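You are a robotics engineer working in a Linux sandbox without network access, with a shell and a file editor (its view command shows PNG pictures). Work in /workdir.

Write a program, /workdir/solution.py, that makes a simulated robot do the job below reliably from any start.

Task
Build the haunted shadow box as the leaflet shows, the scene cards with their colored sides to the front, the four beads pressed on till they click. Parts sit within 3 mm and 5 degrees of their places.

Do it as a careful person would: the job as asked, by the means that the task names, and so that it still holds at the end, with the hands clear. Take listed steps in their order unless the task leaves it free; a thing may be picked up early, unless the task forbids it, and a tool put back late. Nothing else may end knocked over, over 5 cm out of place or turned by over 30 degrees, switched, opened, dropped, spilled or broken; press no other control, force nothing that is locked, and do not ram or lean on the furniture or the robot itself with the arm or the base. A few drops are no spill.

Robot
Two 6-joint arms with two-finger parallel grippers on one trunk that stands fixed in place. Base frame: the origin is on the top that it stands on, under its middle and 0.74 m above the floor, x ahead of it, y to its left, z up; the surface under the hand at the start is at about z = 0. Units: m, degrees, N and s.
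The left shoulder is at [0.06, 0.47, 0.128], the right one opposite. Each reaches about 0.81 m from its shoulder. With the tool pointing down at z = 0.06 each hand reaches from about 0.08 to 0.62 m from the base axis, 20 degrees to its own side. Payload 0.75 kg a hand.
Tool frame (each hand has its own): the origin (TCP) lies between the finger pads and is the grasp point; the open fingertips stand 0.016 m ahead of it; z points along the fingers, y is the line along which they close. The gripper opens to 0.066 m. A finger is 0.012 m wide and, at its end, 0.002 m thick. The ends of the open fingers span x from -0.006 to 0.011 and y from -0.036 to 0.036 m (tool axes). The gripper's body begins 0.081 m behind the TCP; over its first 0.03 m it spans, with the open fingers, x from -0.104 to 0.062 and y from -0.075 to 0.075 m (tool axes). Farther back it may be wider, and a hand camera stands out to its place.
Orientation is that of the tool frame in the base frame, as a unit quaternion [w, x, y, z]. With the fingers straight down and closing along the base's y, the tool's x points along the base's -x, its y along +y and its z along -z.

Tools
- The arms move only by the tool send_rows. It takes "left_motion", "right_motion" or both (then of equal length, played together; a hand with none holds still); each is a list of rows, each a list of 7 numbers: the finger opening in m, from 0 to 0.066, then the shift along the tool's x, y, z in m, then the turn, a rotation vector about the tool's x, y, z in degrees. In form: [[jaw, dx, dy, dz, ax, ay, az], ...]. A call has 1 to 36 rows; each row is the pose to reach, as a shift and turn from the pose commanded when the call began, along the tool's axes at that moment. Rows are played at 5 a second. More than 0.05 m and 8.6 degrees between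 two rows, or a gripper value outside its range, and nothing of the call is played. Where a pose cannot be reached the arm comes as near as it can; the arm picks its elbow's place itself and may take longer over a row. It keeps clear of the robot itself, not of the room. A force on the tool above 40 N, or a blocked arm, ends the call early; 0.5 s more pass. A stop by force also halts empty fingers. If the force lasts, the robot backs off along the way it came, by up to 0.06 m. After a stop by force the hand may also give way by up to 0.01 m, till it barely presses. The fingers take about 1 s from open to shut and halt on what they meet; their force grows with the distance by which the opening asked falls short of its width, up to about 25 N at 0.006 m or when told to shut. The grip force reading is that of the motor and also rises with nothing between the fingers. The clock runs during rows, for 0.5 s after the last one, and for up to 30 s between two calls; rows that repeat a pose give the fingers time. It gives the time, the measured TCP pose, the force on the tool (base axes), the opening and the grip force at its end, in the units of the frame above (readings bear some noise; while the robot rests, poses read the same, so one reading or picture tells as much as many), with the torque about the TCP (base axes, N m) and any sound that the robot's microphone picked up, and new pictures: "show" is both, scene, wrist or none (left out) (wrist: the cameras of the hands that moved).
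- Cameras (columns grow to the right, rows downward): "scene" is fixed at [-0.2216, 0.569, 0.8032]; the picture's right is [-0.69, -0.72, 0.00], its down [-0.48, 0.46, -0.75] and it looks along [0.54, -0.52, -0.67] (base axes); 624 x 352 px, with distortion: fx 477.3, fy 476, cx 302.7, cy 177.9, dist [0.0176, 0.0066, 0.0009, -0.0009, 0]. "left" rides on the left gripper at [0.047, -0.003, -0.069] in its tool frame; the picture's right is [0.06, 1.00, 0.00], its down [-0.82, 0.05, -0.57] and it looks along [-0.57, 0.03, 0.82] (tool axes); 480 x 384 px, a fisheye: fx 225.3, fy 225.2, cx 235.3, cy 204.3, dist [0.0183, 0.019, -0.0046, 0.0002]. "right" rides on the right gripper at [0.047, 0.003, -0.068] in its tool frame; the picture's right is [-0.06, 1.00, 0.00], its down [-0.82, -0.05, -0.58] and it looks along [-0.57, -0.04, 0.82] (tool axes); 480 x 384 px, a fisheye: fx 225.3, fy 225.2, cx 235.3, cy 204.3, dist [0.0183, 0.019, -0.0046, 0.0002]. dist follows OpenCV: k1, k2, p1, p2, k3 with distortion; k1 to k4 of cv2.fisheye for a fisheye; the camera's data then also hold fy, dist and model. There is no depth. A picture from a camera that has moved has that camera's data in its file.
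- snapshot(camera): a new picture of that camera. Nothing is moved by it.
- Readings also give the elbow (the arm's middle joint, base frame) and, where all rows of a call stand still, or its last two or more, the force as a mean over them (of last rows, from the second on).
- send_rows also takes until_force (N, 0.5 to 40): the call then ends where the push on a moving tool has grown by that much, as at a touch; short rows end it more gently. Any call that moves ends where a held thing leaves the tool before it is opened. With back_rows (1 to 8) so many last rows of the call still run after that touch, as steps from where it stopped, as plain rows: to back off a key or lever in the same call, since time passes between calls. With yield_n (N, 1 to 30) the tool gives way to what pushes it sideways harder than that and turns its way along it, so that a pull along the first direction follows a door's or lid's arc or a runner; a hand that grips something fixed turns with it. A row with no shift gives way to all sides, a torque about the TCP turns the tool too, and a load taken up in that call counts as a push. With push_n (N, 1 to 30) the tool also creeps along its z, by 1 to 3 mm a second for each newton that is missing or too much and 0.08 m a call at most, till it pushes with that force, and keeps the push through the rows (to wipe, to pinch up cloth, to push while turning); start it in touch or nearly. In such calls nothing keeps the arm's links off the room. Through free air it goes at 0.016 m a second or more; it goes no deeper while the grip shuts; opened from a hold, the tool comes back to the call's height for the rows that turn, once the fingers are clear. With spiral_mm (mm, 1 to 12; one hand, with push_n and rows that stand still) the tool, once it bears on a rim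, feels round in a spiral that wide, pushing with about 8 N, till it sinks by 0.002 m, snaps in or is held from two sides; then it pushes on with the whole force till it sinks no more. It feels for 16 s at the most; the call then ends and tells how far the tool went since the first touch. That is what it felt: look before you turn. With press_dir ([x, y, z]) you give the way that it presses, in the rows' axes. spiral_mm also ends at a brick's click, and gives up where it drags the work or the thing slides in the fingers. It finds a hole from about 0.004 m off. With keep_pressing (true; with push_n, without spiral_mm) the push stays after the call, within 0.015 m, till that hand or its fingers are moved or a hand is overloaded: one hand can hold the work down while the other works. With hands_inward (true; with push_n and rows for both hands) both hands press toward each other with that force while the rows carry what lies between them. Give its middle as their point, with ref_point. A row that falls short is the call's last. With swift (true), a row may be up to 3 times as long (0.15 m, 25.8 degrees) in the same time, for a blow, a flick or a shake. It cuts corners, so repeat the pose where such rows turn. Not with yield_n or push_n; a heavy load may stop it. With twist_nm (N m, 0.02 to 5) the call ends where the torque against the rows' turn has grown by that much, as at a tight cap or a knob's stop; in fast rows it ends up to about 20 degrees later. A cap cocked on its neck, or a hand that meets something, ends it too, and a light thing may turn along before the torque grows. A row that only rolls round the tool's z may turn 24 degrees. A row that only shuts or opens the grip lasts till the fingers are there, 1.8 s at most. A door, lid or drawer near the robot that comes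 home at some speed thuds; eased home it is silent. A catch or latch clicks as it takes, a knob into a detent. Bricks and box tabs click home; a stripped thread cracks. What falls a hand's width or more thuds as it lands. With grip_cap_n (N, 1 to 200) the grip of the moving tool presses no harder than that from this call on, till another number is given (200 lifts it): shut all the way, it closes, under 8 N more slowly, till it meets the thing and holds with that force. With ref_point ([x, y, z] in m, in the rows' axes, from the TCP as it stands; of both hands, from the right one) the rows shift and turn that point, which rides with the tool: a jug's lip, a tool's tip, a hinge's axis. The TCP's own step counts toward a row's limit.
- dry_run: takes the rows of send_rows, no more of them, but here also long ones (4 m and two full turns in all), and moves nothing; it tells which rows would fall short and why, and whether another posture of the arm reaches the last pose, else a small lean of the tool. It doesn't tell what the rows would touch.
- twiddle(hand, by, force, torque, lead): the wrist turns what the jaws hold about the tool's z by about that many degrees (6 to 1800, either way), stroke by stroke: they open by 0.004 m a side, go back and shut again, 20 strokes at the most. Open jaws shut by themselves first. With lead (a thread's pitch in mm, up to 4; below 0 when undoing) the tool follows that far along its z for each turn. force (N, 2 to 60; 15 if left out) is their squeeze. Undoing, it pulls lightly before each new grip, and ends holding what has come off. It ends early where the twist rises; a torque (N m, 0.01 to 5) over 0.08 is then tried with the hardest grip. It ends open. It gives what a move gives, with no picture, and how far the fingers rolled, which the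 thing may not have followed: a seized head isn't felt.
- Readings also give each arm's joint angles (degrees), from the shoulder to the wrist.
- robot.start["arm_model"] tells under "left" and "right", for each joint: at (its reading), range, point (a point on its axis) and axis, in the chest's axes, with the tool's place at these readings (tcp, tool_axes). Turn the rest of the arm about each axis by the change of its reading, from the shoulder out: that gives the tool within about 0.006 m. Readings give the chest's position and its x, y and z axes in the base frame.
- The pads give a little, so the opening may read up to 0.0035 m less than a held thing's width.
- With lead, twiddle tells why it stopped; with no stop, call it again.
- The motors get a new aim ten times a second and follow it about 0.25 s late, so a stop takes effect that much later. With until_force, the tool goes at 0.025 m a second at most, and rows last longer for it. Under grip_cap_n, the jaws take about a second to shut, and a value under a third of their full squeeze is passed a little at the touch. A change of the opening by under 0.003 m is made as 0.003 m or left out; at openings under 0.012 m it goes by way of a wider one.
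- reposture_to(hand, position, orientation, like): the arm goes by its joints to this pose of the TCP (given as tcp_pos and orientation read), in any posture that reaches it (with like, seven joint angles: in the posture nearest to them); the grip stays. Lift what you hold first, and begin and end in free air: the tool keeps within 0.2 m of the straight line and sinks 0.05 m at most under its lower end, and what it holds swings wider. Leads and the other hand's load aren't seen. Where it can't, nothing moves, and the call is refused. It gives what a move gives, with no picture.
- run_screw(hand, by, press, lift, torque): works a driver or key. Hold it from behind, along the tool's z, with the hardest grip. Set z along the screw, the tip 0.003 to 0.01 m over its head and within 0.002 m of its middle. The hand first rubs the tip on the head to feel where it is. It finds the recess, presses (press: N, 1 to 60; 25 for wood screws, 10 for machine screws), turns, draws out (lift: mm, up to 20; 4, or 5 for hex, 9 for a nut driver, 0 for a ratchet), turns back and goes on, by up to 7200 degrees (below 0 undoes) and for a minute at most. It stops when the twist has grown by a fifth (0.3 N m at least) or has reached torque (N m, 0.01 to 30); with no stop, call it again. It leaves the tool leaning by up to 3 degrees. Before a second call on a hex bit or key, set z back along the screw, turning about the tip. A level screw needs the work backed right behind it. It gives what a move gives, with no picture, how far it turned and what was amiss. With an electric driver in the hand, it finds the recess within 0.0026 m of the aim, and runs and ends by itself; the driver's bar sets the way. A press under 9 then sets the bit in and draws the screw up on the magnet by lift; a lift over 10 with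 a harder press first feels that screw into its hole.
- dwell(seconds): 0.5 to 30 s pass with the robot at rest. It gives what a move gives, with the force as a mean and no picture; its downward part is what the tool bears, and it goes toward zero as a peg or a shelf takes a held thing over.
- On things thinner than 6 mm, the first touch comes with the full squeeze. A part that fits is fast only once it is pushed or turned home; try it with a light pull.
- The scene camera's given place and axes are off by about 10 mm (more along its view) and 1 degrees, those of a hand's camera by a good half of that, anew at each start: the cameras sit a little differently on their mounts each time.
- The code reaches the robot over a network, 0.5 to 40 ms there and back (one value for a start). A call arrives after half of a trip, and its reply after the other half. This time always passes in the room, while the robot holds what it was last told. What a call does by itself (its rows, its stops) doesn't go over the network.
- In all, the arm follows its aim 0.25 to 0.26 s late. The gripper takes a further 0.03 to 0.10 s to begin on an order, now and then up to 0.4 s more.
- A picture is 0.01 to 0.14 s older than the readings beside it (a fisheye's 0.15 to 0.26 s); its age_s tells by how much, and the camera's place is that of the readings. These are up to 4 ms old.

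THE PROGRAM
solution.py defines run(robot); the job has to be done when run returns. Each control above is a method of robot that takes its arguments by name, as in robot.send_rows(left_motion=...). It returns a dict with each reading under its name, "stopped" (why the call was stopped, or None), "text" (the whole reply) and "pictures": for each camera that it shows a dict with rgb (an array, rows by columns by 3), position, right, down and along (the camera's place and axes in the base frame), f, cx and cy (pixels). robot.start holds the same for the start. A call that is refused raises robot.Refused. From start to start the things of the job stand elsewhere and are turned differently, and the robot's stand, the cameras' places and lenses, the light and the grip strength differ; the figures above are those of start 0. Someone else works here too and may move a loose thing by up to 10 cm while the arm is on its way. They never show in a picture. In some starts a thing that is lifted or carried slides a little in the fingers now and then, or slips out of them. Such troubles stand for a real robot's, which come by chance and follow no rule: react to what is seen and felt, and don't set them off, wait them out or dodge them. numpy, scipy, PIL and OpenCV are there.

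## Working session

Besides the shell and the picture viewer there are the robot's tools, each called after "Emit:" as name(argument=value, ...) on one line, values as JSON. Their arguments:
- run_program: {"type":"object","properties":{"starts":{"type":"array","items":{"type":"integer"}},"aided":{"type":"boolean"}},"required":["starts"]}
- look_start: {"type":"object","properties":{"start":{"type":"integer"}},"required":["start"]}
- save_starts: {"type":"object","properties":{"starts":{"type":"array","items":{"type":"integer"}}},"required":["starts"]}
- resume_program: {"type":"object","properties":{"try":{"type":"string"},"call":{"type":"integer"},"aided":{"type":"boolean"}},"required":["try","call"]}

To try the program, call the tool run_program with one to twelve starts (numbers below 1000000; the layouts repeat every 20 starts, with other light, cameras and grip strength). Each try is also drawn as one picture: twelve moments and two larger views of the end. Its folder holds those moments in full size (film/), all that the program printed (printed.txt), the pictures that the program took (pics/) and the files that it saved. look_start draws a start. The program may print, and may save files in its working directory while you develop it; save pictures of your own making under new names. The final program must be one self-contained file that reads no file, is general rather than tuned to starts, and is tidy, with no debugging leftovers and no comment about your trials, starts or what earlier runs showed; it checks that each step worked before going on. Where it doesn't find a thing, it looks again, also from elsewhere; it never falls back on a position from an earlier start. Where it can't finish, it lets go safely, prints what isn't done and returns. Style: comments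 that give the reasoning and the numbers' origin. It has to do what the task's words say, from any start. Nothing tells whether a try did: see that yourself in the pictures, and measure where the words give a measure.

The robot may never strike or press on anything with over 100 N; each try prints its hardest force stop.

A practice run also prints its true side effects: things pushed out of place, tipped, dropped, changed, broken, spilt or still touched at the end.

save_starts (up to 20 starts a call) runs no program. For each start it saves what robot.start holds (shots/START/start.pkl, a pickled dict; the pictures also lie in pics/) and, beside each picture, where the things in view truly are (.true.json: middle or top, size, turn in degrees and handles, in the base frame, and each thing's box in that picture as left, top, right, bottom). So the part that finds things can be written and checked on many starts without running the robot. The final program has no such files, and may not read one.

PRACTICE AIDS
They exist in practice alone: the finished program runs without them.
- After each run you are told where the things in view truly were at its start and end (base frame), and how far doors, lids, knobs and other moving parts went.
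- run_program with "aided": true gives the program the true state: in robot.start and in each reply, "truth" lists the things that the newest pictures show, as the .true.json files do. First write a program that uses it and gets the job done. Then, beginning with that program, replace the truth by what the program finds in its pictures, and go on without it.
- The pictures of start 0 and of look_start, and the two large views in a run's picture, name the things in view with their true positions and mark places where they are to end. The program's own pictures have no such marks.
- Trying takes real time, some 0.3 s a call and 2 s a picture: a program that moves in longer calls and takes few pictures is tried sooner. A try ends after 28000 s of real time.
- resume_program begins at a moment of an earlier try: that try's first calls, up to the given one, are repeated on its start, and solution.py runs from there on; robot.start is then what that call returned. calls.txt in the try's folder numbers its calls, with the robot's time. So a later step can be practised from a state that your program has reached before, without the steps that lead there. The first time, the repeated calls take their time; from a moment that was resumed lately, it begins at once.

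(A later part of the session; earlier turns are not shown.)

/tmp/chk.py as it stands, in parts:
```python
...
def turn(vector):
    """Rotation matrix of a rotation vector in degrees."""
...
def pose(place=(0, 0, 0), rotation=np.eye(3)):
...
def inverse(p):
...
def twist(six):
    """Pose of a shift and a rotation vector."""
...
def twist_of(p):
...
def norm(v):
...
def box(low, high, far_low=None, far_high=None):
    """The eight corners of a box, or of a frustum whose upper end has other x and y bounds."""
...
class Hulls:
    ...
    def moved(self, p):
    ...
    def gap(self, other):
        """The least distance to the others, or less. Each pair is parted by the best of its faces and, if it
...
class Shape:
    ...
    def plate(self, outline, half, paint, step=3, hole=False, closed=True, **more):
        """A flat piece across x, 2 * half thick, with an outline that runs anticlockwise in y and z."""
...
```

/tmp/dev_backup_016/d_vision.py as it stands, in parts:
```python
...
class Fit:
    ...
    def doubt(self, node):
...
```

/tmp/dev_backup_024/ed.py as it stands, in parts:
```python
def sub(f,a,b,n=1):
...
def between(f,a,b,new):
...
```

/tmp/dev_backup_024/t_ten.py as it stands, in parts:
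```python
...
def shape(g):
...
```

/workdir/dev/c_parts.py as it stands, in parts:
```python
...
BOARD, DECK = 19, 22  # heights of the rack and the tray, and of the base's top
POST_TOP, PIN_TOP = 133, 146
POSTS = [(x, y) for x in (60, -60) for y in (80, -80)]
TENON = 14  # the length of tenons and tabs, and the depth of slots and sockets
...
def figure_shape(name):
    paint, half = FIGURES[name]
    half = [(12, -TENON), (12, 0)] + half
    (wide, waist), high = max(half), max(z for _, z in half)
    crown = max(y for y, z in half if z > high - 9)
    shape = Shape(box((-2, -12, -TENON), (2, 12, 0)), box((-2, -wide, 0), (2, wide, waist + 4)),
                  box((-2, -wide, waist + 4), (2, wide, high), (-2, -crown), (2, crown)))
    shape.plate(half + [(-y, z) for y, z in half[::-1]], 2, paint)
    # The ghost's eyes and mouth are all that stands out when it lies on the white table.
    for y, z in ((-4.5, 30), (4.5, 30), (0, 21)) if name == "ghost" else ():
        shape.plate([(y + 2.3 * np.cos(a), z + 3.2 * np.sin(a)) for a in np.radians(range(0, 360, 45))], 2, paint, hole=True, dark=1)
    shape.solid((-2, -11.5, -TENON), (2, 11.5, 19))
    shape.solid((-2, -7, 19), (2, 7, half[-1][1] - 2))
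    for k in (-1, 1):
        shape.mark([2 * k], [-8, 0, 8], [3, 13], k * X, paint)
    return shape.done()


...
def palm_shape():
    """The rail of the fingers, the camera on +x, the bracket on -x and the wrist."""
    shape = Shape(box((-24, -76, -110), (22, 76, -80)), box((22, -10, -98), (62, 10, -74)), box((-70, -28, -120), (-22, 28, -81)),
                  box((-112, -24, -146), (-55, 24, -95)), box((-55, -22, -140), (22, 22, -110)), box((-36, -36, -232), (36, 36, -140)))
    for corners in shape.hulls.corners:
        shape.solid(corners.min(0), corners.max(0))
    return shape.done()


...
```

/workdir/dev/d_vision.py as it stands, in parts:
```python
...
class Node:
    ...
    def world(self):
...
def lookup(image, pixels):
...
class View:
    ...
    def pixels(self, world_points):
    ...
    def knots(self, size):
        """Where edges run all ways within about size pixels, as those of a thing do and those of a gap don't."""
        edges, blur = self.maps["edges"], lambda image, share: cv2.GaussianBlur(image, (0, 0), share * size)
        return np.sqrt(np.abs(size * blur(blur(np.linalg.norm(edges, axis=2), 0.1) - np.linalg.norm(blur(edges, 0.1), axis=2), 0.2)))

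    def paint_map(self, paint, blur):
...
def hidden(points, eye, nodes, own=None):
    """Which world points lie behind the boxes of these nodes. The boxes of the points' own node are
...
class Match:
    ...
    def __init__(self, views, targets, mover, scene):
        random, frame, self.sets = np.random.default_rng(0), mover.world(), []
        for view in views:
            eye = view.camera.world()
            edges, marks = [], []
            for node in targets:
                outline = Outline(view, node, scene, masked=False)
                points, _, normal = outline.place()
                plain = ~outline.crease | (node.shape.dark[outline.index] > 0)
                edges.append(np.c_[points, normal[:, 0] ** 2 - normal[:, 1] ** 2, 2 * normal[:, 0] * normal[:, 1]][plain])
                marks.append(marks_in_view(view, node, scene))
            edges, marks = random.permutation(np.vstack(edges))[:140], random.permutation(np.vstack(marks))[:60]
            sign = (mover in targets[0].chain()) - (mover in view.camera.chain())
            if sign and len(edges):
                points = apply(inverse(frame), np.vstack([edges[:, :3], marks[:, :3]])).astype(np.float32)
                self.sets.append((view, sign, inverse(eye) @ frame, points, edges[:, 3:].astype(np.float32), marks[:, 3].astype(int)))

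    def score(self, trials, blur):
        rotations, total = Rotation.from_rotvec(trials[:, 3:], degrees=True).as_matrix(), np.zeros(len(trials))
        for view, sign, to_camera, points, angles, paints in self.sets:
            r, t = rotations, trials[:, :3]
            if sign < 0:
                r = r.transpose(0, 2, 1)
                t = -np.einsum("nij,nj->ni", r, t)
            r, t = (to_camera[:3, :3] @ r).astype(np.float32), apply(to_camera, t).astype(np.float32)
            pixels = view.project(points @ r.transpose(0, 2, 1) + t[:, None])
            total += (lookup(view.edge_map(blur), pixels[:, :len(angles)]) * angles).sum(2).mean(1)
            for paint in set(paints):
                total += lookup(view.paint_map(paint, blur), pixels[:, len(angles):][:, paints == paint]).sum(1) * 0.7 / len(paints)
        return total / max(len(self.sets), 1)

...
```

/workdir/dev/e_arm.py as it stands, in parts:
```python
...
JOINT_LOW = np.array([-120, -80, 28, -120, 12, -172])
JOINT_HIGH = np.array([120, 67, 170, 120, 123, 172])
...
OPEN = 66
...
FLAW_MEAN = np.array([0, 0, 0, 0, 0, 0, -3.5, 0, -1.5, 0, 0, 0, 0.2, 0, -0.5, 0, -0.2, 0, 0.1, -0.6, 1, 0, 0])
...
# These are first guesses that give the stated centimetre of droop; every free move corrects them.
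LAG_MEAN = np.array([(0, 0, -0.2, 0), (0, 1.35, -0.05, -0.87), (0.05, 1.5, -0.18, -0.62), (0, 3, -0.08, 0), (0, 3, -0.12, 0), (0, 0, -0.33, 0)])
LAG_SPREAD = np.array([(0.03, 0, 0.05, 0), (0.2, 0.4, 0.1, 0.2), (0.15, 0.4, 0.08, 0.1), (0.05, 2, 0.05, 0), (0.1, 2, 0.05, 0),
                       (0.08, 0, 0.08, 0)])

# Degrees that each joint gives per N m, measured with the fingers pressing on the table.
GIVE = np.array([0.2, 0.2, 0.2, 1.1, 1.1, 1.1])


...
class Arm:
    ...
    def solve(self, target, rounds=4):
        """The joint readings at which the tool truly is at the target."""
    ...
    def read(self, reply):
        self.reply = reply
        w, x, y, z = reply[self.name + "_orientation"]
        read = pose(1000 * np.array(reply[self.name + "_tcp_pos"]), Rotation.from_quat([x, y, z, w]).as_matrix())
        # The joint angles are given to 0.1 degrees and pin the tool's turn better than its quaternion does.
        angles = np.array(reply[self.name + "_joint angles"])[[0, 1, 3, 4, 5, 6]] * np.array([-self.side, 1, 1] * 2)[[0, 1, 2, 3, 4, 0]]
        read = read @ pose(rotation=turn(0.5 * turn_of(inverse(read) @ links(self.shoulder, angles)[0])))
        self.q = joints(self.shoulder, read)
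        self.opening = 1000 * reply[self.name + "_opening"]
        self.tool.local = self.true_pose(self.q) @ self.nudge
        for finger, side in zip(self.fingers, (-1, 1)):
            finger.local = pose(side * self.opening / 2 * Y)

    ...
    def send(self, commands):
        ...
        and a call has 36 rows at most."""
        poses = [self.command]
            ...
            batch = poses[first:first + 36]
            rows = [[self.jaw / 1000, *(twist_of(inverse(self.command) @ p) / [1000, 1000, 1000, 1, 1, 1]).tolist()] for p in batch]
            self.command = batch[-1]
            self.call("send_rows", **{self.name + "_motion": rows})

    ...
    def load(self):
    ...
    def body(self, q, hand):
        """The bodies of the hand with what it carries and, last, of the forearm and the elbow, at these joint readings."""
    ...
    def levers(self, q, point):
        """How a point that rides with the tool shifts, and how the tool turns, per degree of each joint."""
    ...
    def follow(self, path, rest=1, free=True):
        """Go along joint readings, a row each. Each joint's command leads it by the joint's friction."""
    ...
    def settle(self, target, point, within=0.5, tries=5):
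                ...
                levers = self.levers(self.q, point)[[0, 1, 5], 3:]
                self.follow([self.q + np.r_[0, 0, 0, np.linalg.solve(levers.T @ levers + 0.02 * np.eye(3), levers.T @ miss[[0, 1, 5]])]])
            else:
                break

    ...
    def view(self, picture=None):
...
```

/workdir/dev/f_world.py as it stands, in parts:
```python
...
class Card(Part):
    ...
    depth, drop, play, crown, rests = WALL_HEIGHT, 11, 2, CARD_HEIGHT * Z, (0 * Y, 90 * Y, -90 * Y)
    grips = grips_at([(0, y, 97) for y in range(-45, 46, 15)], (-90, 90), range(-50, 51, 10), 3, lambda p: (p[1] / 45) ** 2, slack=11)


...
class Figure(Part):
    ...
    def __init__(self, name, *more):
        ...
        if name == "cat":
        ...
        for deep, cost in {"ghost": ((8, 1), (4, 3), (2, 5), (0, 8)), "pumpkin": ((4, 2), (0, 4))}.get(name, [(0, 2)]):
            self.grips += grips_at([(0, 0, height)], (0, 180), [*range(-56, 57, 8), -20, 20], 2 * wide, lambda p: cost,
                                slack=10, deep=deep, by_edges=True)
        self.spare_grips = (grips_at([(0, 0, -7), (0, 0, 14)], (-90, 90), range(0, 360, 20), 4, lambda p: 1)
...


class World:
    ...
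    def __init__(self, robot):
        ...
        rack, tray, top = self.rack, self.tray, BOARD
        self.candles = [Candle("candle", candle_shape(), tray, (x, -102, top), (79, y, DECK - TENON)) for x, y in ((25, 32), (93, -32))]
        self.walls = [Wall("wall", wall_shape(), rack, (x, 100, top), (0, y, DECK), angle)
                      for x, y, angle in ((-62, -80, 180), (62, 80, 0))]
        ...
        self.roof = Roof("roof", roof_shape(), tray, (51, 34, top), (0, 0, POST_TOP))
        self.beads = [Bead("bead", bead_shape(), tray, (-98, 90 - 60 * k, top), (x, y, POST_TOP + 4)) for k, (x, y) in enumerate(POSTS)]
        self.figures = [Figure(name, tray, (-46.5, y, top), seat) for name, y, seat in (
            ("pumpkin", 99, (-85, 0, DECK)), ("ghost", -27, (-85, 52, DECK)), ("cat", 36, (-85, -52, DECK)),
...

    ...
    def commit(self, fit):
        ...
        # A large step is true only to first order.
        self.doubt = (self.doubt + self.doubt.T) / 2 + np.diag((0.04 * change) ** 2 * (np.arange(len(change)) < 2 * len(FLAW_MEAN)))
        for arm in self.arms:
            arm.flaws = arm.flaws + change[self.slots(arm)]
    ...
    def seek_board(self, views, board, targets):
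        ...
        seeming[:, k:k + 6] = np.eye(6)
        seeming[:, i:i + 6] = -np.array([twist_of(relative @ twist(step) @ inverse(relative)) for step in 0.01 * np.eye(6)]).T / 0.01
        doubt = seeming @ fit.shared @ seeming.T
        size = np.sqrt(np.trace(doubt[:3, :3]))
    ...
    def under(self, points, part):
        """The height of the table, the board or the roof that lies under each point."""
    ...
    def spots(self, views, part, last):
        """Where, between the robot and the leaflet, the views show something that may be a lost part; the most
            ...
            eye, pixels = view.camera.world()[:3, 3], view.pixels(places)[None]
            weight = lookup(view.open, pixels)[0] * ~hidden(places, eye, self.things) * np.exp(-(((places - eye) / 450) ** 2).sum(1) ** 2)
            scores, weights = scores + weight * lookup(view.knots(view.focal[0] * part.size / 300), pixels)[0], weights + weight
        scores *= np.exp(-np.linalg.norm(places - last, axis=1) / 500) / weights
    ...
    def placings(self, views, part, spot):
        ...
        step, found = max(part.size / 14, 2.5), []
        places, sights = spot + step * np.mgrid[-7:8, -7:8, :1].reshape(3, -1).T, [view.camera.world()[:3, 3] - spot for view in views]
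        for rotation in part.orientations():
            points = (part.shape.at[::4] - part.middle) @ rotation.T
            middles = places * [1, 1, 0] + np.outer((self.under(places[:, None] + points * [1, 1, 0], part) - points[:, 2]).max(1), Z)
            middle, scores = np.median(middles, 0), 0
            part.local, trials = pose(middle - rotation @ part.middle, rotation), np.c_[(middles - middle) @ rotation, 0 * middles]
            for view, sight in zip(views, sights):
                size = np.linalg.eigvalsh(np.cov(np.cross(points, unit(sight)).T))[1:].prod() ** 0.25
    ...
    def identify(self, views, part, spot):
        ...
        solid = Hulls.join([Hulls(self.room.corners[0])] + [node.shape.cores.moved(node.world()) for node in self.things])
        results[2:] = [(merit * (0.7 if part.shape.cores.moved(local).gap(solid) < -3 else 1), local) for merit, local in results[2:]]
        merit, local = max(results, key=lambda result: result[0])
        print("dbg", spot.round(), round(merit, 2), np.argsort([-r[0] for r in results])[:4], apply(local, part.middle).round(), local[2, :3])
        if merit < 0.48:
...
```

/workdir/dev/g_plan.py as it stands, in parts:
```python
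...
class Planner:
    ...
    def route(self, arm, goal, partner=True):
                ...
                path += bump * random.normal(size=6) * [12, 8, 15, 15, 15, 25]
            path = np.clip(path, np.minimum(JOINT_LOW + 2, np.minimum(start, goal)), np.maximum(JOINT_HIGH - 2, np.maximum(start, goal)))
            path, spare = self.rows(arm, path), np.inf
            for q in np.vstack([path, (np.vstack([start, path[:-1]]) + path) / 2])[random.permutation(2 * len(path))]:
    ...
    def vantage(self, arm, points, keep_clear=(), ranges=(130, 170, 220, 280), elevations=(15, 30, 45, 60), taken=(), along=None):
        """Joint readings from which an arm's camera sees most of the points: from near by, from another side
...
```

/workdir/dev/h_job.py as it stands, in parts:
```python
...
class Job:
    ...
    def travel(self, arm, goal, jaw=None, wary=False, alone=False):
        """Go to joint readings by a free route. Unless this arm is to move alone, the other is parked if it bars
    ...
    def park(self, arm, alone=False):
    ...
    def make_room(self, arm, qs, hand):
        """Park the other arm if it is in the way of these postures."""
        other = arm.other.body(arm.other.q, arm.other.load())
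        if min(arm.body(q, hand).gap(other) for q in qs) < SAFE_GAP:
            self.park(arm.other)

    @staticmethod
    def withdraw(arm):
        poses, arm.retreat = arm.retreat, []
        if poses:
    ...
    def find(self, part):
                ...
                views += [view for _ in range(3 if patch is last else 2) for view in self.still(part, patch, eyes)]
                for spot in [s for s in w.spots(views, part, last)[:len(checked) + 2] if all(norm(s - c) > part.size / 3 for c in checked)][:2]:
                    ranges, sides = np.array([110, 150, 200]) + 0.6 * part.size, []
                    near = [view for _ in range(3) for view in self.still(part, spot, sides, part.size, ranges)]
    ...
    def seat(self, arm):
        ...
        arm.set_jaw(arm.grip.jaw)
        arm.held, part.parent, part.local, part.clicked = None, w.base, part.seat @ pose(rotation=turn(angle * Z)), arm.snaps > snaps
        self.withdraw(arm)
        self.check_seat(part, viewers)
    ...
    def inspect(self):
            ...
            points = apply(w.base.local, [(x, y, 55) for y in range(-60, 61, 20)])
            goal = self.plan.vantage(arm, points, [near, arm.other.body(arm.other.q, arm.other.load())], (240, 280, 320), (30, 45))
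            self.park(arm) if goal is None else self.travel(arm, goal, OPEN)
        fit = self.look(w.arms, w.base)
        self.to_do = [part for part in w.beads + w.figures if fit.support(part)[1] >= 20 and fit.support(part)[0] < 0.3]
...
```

```bash
cd /workdir/dev && cp -r /workdir/dev /tmp/dev_backup_025 && python3 - <<'E'
from ed import *
sub('c_parts.py','''        shape.plate([(y + 2.3 * np.cos(a), z + 3.2 * np.sin(a)) for a in np.radians(range(0, 360, 45))], 2, paint, hole=True, dark=1)
''','''        oval = [(y + 2.3 * np.cos(a), z + 3.2 * np.sin(a)) for a in np.radians(range(0, 360, 45))]
        shape.plate(oval, 2, paint, hole=True, dark=1)
''')
sub('c_parts.py','''box((-55, -22, -140), (22, 22, -110)), box((-36''','''box((-55, -22, -140), (22, 22, -110)),
                  box((-36''')
sub('d_vision.py','''        return np.sqrt(np.abs(size * blur(blur(np.linalg.norm(edges, axis=2), 0.1) - np.linalg.norm(blur(edges, 0.1), axis=2), 0.2)))
''','''        crossing = blur(np.linalg.norm(edges, axis=2), 0.1) - np.linalg.norm(blur(edges, 0.1), axis=2)
        return np.sqrt(np.abs(size * blur(crossing, 0.2)))
''')
sub('d_vision.py','''                self.sets.append((view, sign, inverse(eye) @ frame, points, edges[:, 3:].astype(np.float32), marks[:, 3].astype(int)))
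''','''                angles, paints = edges[:, 3:].astype(np.float32), marks[:, 3].astype(int)
                self.sets.append((view, sign, inverse(eye) @ frame, points, angles, paints))
''')
sub('d_vision.py','''                total += lookup(view.paint_map(paint, blur), pixels[:, len(angles):][:, paints == paint]).sum(1) * 0.7 / len(paints)
''','''                marks = pixels[:, len(angles):][:, paints == paint]
                total += lookup(view.paint_map(paint, blur), marks).sum(1) * 0.7 / len(paints)
''')
between('e_arm.py','LAG_MEAN = ','\n\n# Degrees that','''LAG_MEAN = np.array([(0, 0, -0.2, 0), (0, 1.35, -0.05, -0.87), (0.05, 1.5, -0.18, -0.62),
                     (0, 3, -0.08, 0), (0, 3, -0.12, 0), (0, 0, -0.33, 0)])
LAG_SPREAD = np.array([(0.03, 0, 0.05, 0), (0.2, 0.4, 0.1, 0.2), (0.15, 0.4, 0.08, 0.1),
                       (0.05, 2, 0.05, 0), (0.1, 2, 0.05, 0), (0.08, 0, 0.08, 0)])''')
sub('e_arm.py','''        angles = np.array(reply[self.name + "_joint angles"])[[0, 1, 3, 4, 5, 6]] * np.array([-self.side, 1, 1] * 2)[[0, 1, 2, 3, 4, 0]]
''','''        # The third of the seven stands still, and the turning joints count the other way round on the left.
        angles = np.delete(reply[self.name + "_joint angles"], 2) * np.array([-self.side, 1, 1, -self.side, 1, -self.side])
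''')
sub('e_arm.py','''            rows = [[self.jaw / 1000, *(twist_of(inverse(self.command) @ p) / [1000, 1000, 1000, 1, 1, 1]).tolist()] for p in batch]
''','''            steps = [twist_of(inverse(self.command) @ p) / [1000, 1000, 1000, 1, 1, 1] for p in batch]
            rows = [[self.jaw / 1000, *step.tolist()] for step in steps]
''')
sub('e_arm.py','''                self.follow([self.q + np.r_[0, 0, 0, np.linalg.solve(levers.T @ levers + 0.02 * np.eye(3), levers.T @ miss[[0, 1, 5]])]])
''','''                wrist = np.linalg.solve(levers.T @ levers + 0.02 * np.eye(3), levers.T @ miss[[0, 1, 5]])
                self.follow([self.q + np.r_[0, 0, 0, wrist]])
''')
sub('f_world.py','''range(-50, 51, 10), 3, lambda p: (p[1] / 45) ** 2, slack=11)''','''range(-50, 51, 10), 3,
                     lambda p: (p[1] / 45) ** 2, slack=11)''')
sub('f_world.py','''(79, y, DECK - TENON)) for x, y in ((25, 32), (93, -32))]''','''(79, y, DECK - TENON))
                        for x, y in ((25, 32), (93, -32))]''')
sub('f_world.py','''(x, y, POST_TOP + 4)) for k, (x, y) in enumerate(POSTS)]''','''(x, y, POST_TOP + 4))
                      for k, (x, y) in enumerate(POSTS)]''')
sub('f_world.py','''        self.doubt = (self.doubt + self.doubt.T) / 2 + np.diag((0.04 * change) ** 2 * (np.arange(len(change)) < 2 * len(FLAW_MEAN)))
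''','''        of_arms = np.arange(len(change)) < 2 * len(FLAW_MEAN)
        self.doubt = (self.doubt + self.doubt.T) / 2 + np.diag((0.04 * change) ** 2 * of_arms)
''')
sub('f_world.py','''        seeming[:, i:i + 6] = -np.array([twist_of(relative @ twist(step) @ inverse(relative)) for step in 0.01 * np.eye(6)]).T / 0.01
''','''        seeming[:, i:i + 6] = -np.array([twist_of(relative @ twist(step) @ inverse(relative)) / 0.01
                                         for step in 0.01 * np.eye(6)]).T
''')
sub('f_world.py','''            weight = lookup(view.open, pixels)[0] * ~hidden(places, eye, self.things) * np.exp(-(((places - eye) / 450) ** 2).sum(1) ** 2)
''','''            nearness = np.exp(-(((places - eye) / 450) ** 2).sum(1) ** 2)
            weight = lookup(view.open, pixels)[0] * ~hidden(places, eye, self.things) * nearness
''')
sub('f_world.py','''        places, sights = spot + step * np.mgrid[-7:8, -7:8, :1].reshape(3, -1).T, [view.camera.world()[:3, 3] - spot for view in views]
''','''        places = spot + step * np.mgrid[-7:8, -7:8, :1].reshape(3, -1).T
        sights = [view.camera.world()[:3, 3] - spot for view in views]
''')
sub('f_world.py','''            middles = places * [1, 1, 0] + np.outer((self.under(places[:, None] + points * [1, 1, 0], part) - points[:, 2]).max(1), Z)
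''','''            heights = (self.under(places[:, None] + points * [1, 1, 0], part) - points[:, 2]).max(1)
            middles = places * [1, 1, 0] + np.outer(heights, Z)
''')
sub('f_world.py','''            part.local, trials = pose(middle - rotation @ part.middle, rotation), np.c_[(middles - middle) @ rotation, 0 * middles]
''','''            part.local = pose(middle - rotation @ part.middle, rotation)
            trials = np.c_[(middles - middle) @ rotation, 0 * middles]
''')
sub('f_world.py','''        results[2:] = [(merit * (0.7 if part.shape.cores.moved(local).gap(solid) < -3 else 1), local) for merit, local in results[2:]]
''','''        results[2:] = [(merit * (0.7 if part.shape.cores.moved(local).gap(solid) < -3 else 1), local)
                       for merit, local in results[2:]]
''')
sub('g_plan.py','''            path = np.clip(path, np.minimum(JOINT_LOW + 2, np.minimum(start, goal)), np.maximum(JOINT_HIGH - 2, np.maximum(start, goal)))
''','''            path = np.clip(path, np.min([JOINT_LOW + 2, start, goal], 0), np.max([JOINT_HIGH - 2, start, goal], 0))
''')
sub('h_job.py','''                for spot in [s for s in w.spots(views, part, last)[:len(checked) + 2] if all(norm(s - c) > part.size / 3 for c in checked)][:2]:
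''','''                likely = w.spots(views, part, last)[:len(checked) + 2]
                for spot in [s for s in likely if all(norm(s - c) > part.size / 3 for c in checked)][:2]:
''')
sub('h_job.py','''        arm.held, part.parent, part.local, part.clicked = None, w.base, part.seat @ pose(rotation=turn(angle * Z)), arm.snaps > snaps
''','''        arm.held, part.clicked = None, arm.snaps > snaps
        part.parent, part.local = w.base, part.seat @ pose(rotation=turn(angle * Z))
''')
sub('h_job.py','''            goal = self.plan.vantage(arm, points, [near, arm.other.body(arm.other.q, arm.other.load())], (240, 280, 320), (30, 45))
            self.park(arm) if goal is None else self.travel(arm, goal, OPEN)
''','''            other = arm.other.body(arm.other.q, arm.other.load())
            goal = self.plan.vantage(arm, points, [near, other], (240, 280, 320), (30, 45))
            if goal is None:
                self.park(arm)
            else:
                self.travel(arm, goal, OPEN)
''')
sub('f_world.py','''lambda p: cost,
                                slack=10''','''lambda p: cost,
                                   slack=10''')
import numpy as np
for side in (1,-1):
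    a=np.arange(7.)+1
    assert (a[[0,1,3,4,5,6]]*np.array([-side,1,1]*2)[[0,1,2,3,4,0]]==np.delete(a,2)*np.array([-side,1,1,-side,1,-side])).all()
E
python3 build.py /tmp/chk.py && cd /workdir && sh dev/use.sh None {} && grep -n "^ONLY\|^DROPS\|^MISS\|^RESUME" solution.py; cat dev/sum.sh
```

```text
built 2357 lines; over 130: []
6:RESUME=None
7:ONLY=None   # part indices
8:DROPS={}    # part index: count
37:MISS=0
for d in /workdir/runs/$1_start*; do echo "== $(basename $d) snaps: $(grep -c -i 'heard.*snap' $d/dbg.txt) hovers $(grep -c ^hover $d/dbg.txt)"; grep -v "^  \[\|^      \|^grip\|^hover\|^probe\|^seen\|^end\|^press\|^checkpoint\|^=====\|^rocked\|^slid\|^dbg\|^STEP pick [a-z ]*\[[0-9]*\] pic [0-9]*  $" $d/dbg.txt | cut -c1-150 | grep -v -i "heard.*snap" | head -${2:-16}; done
```

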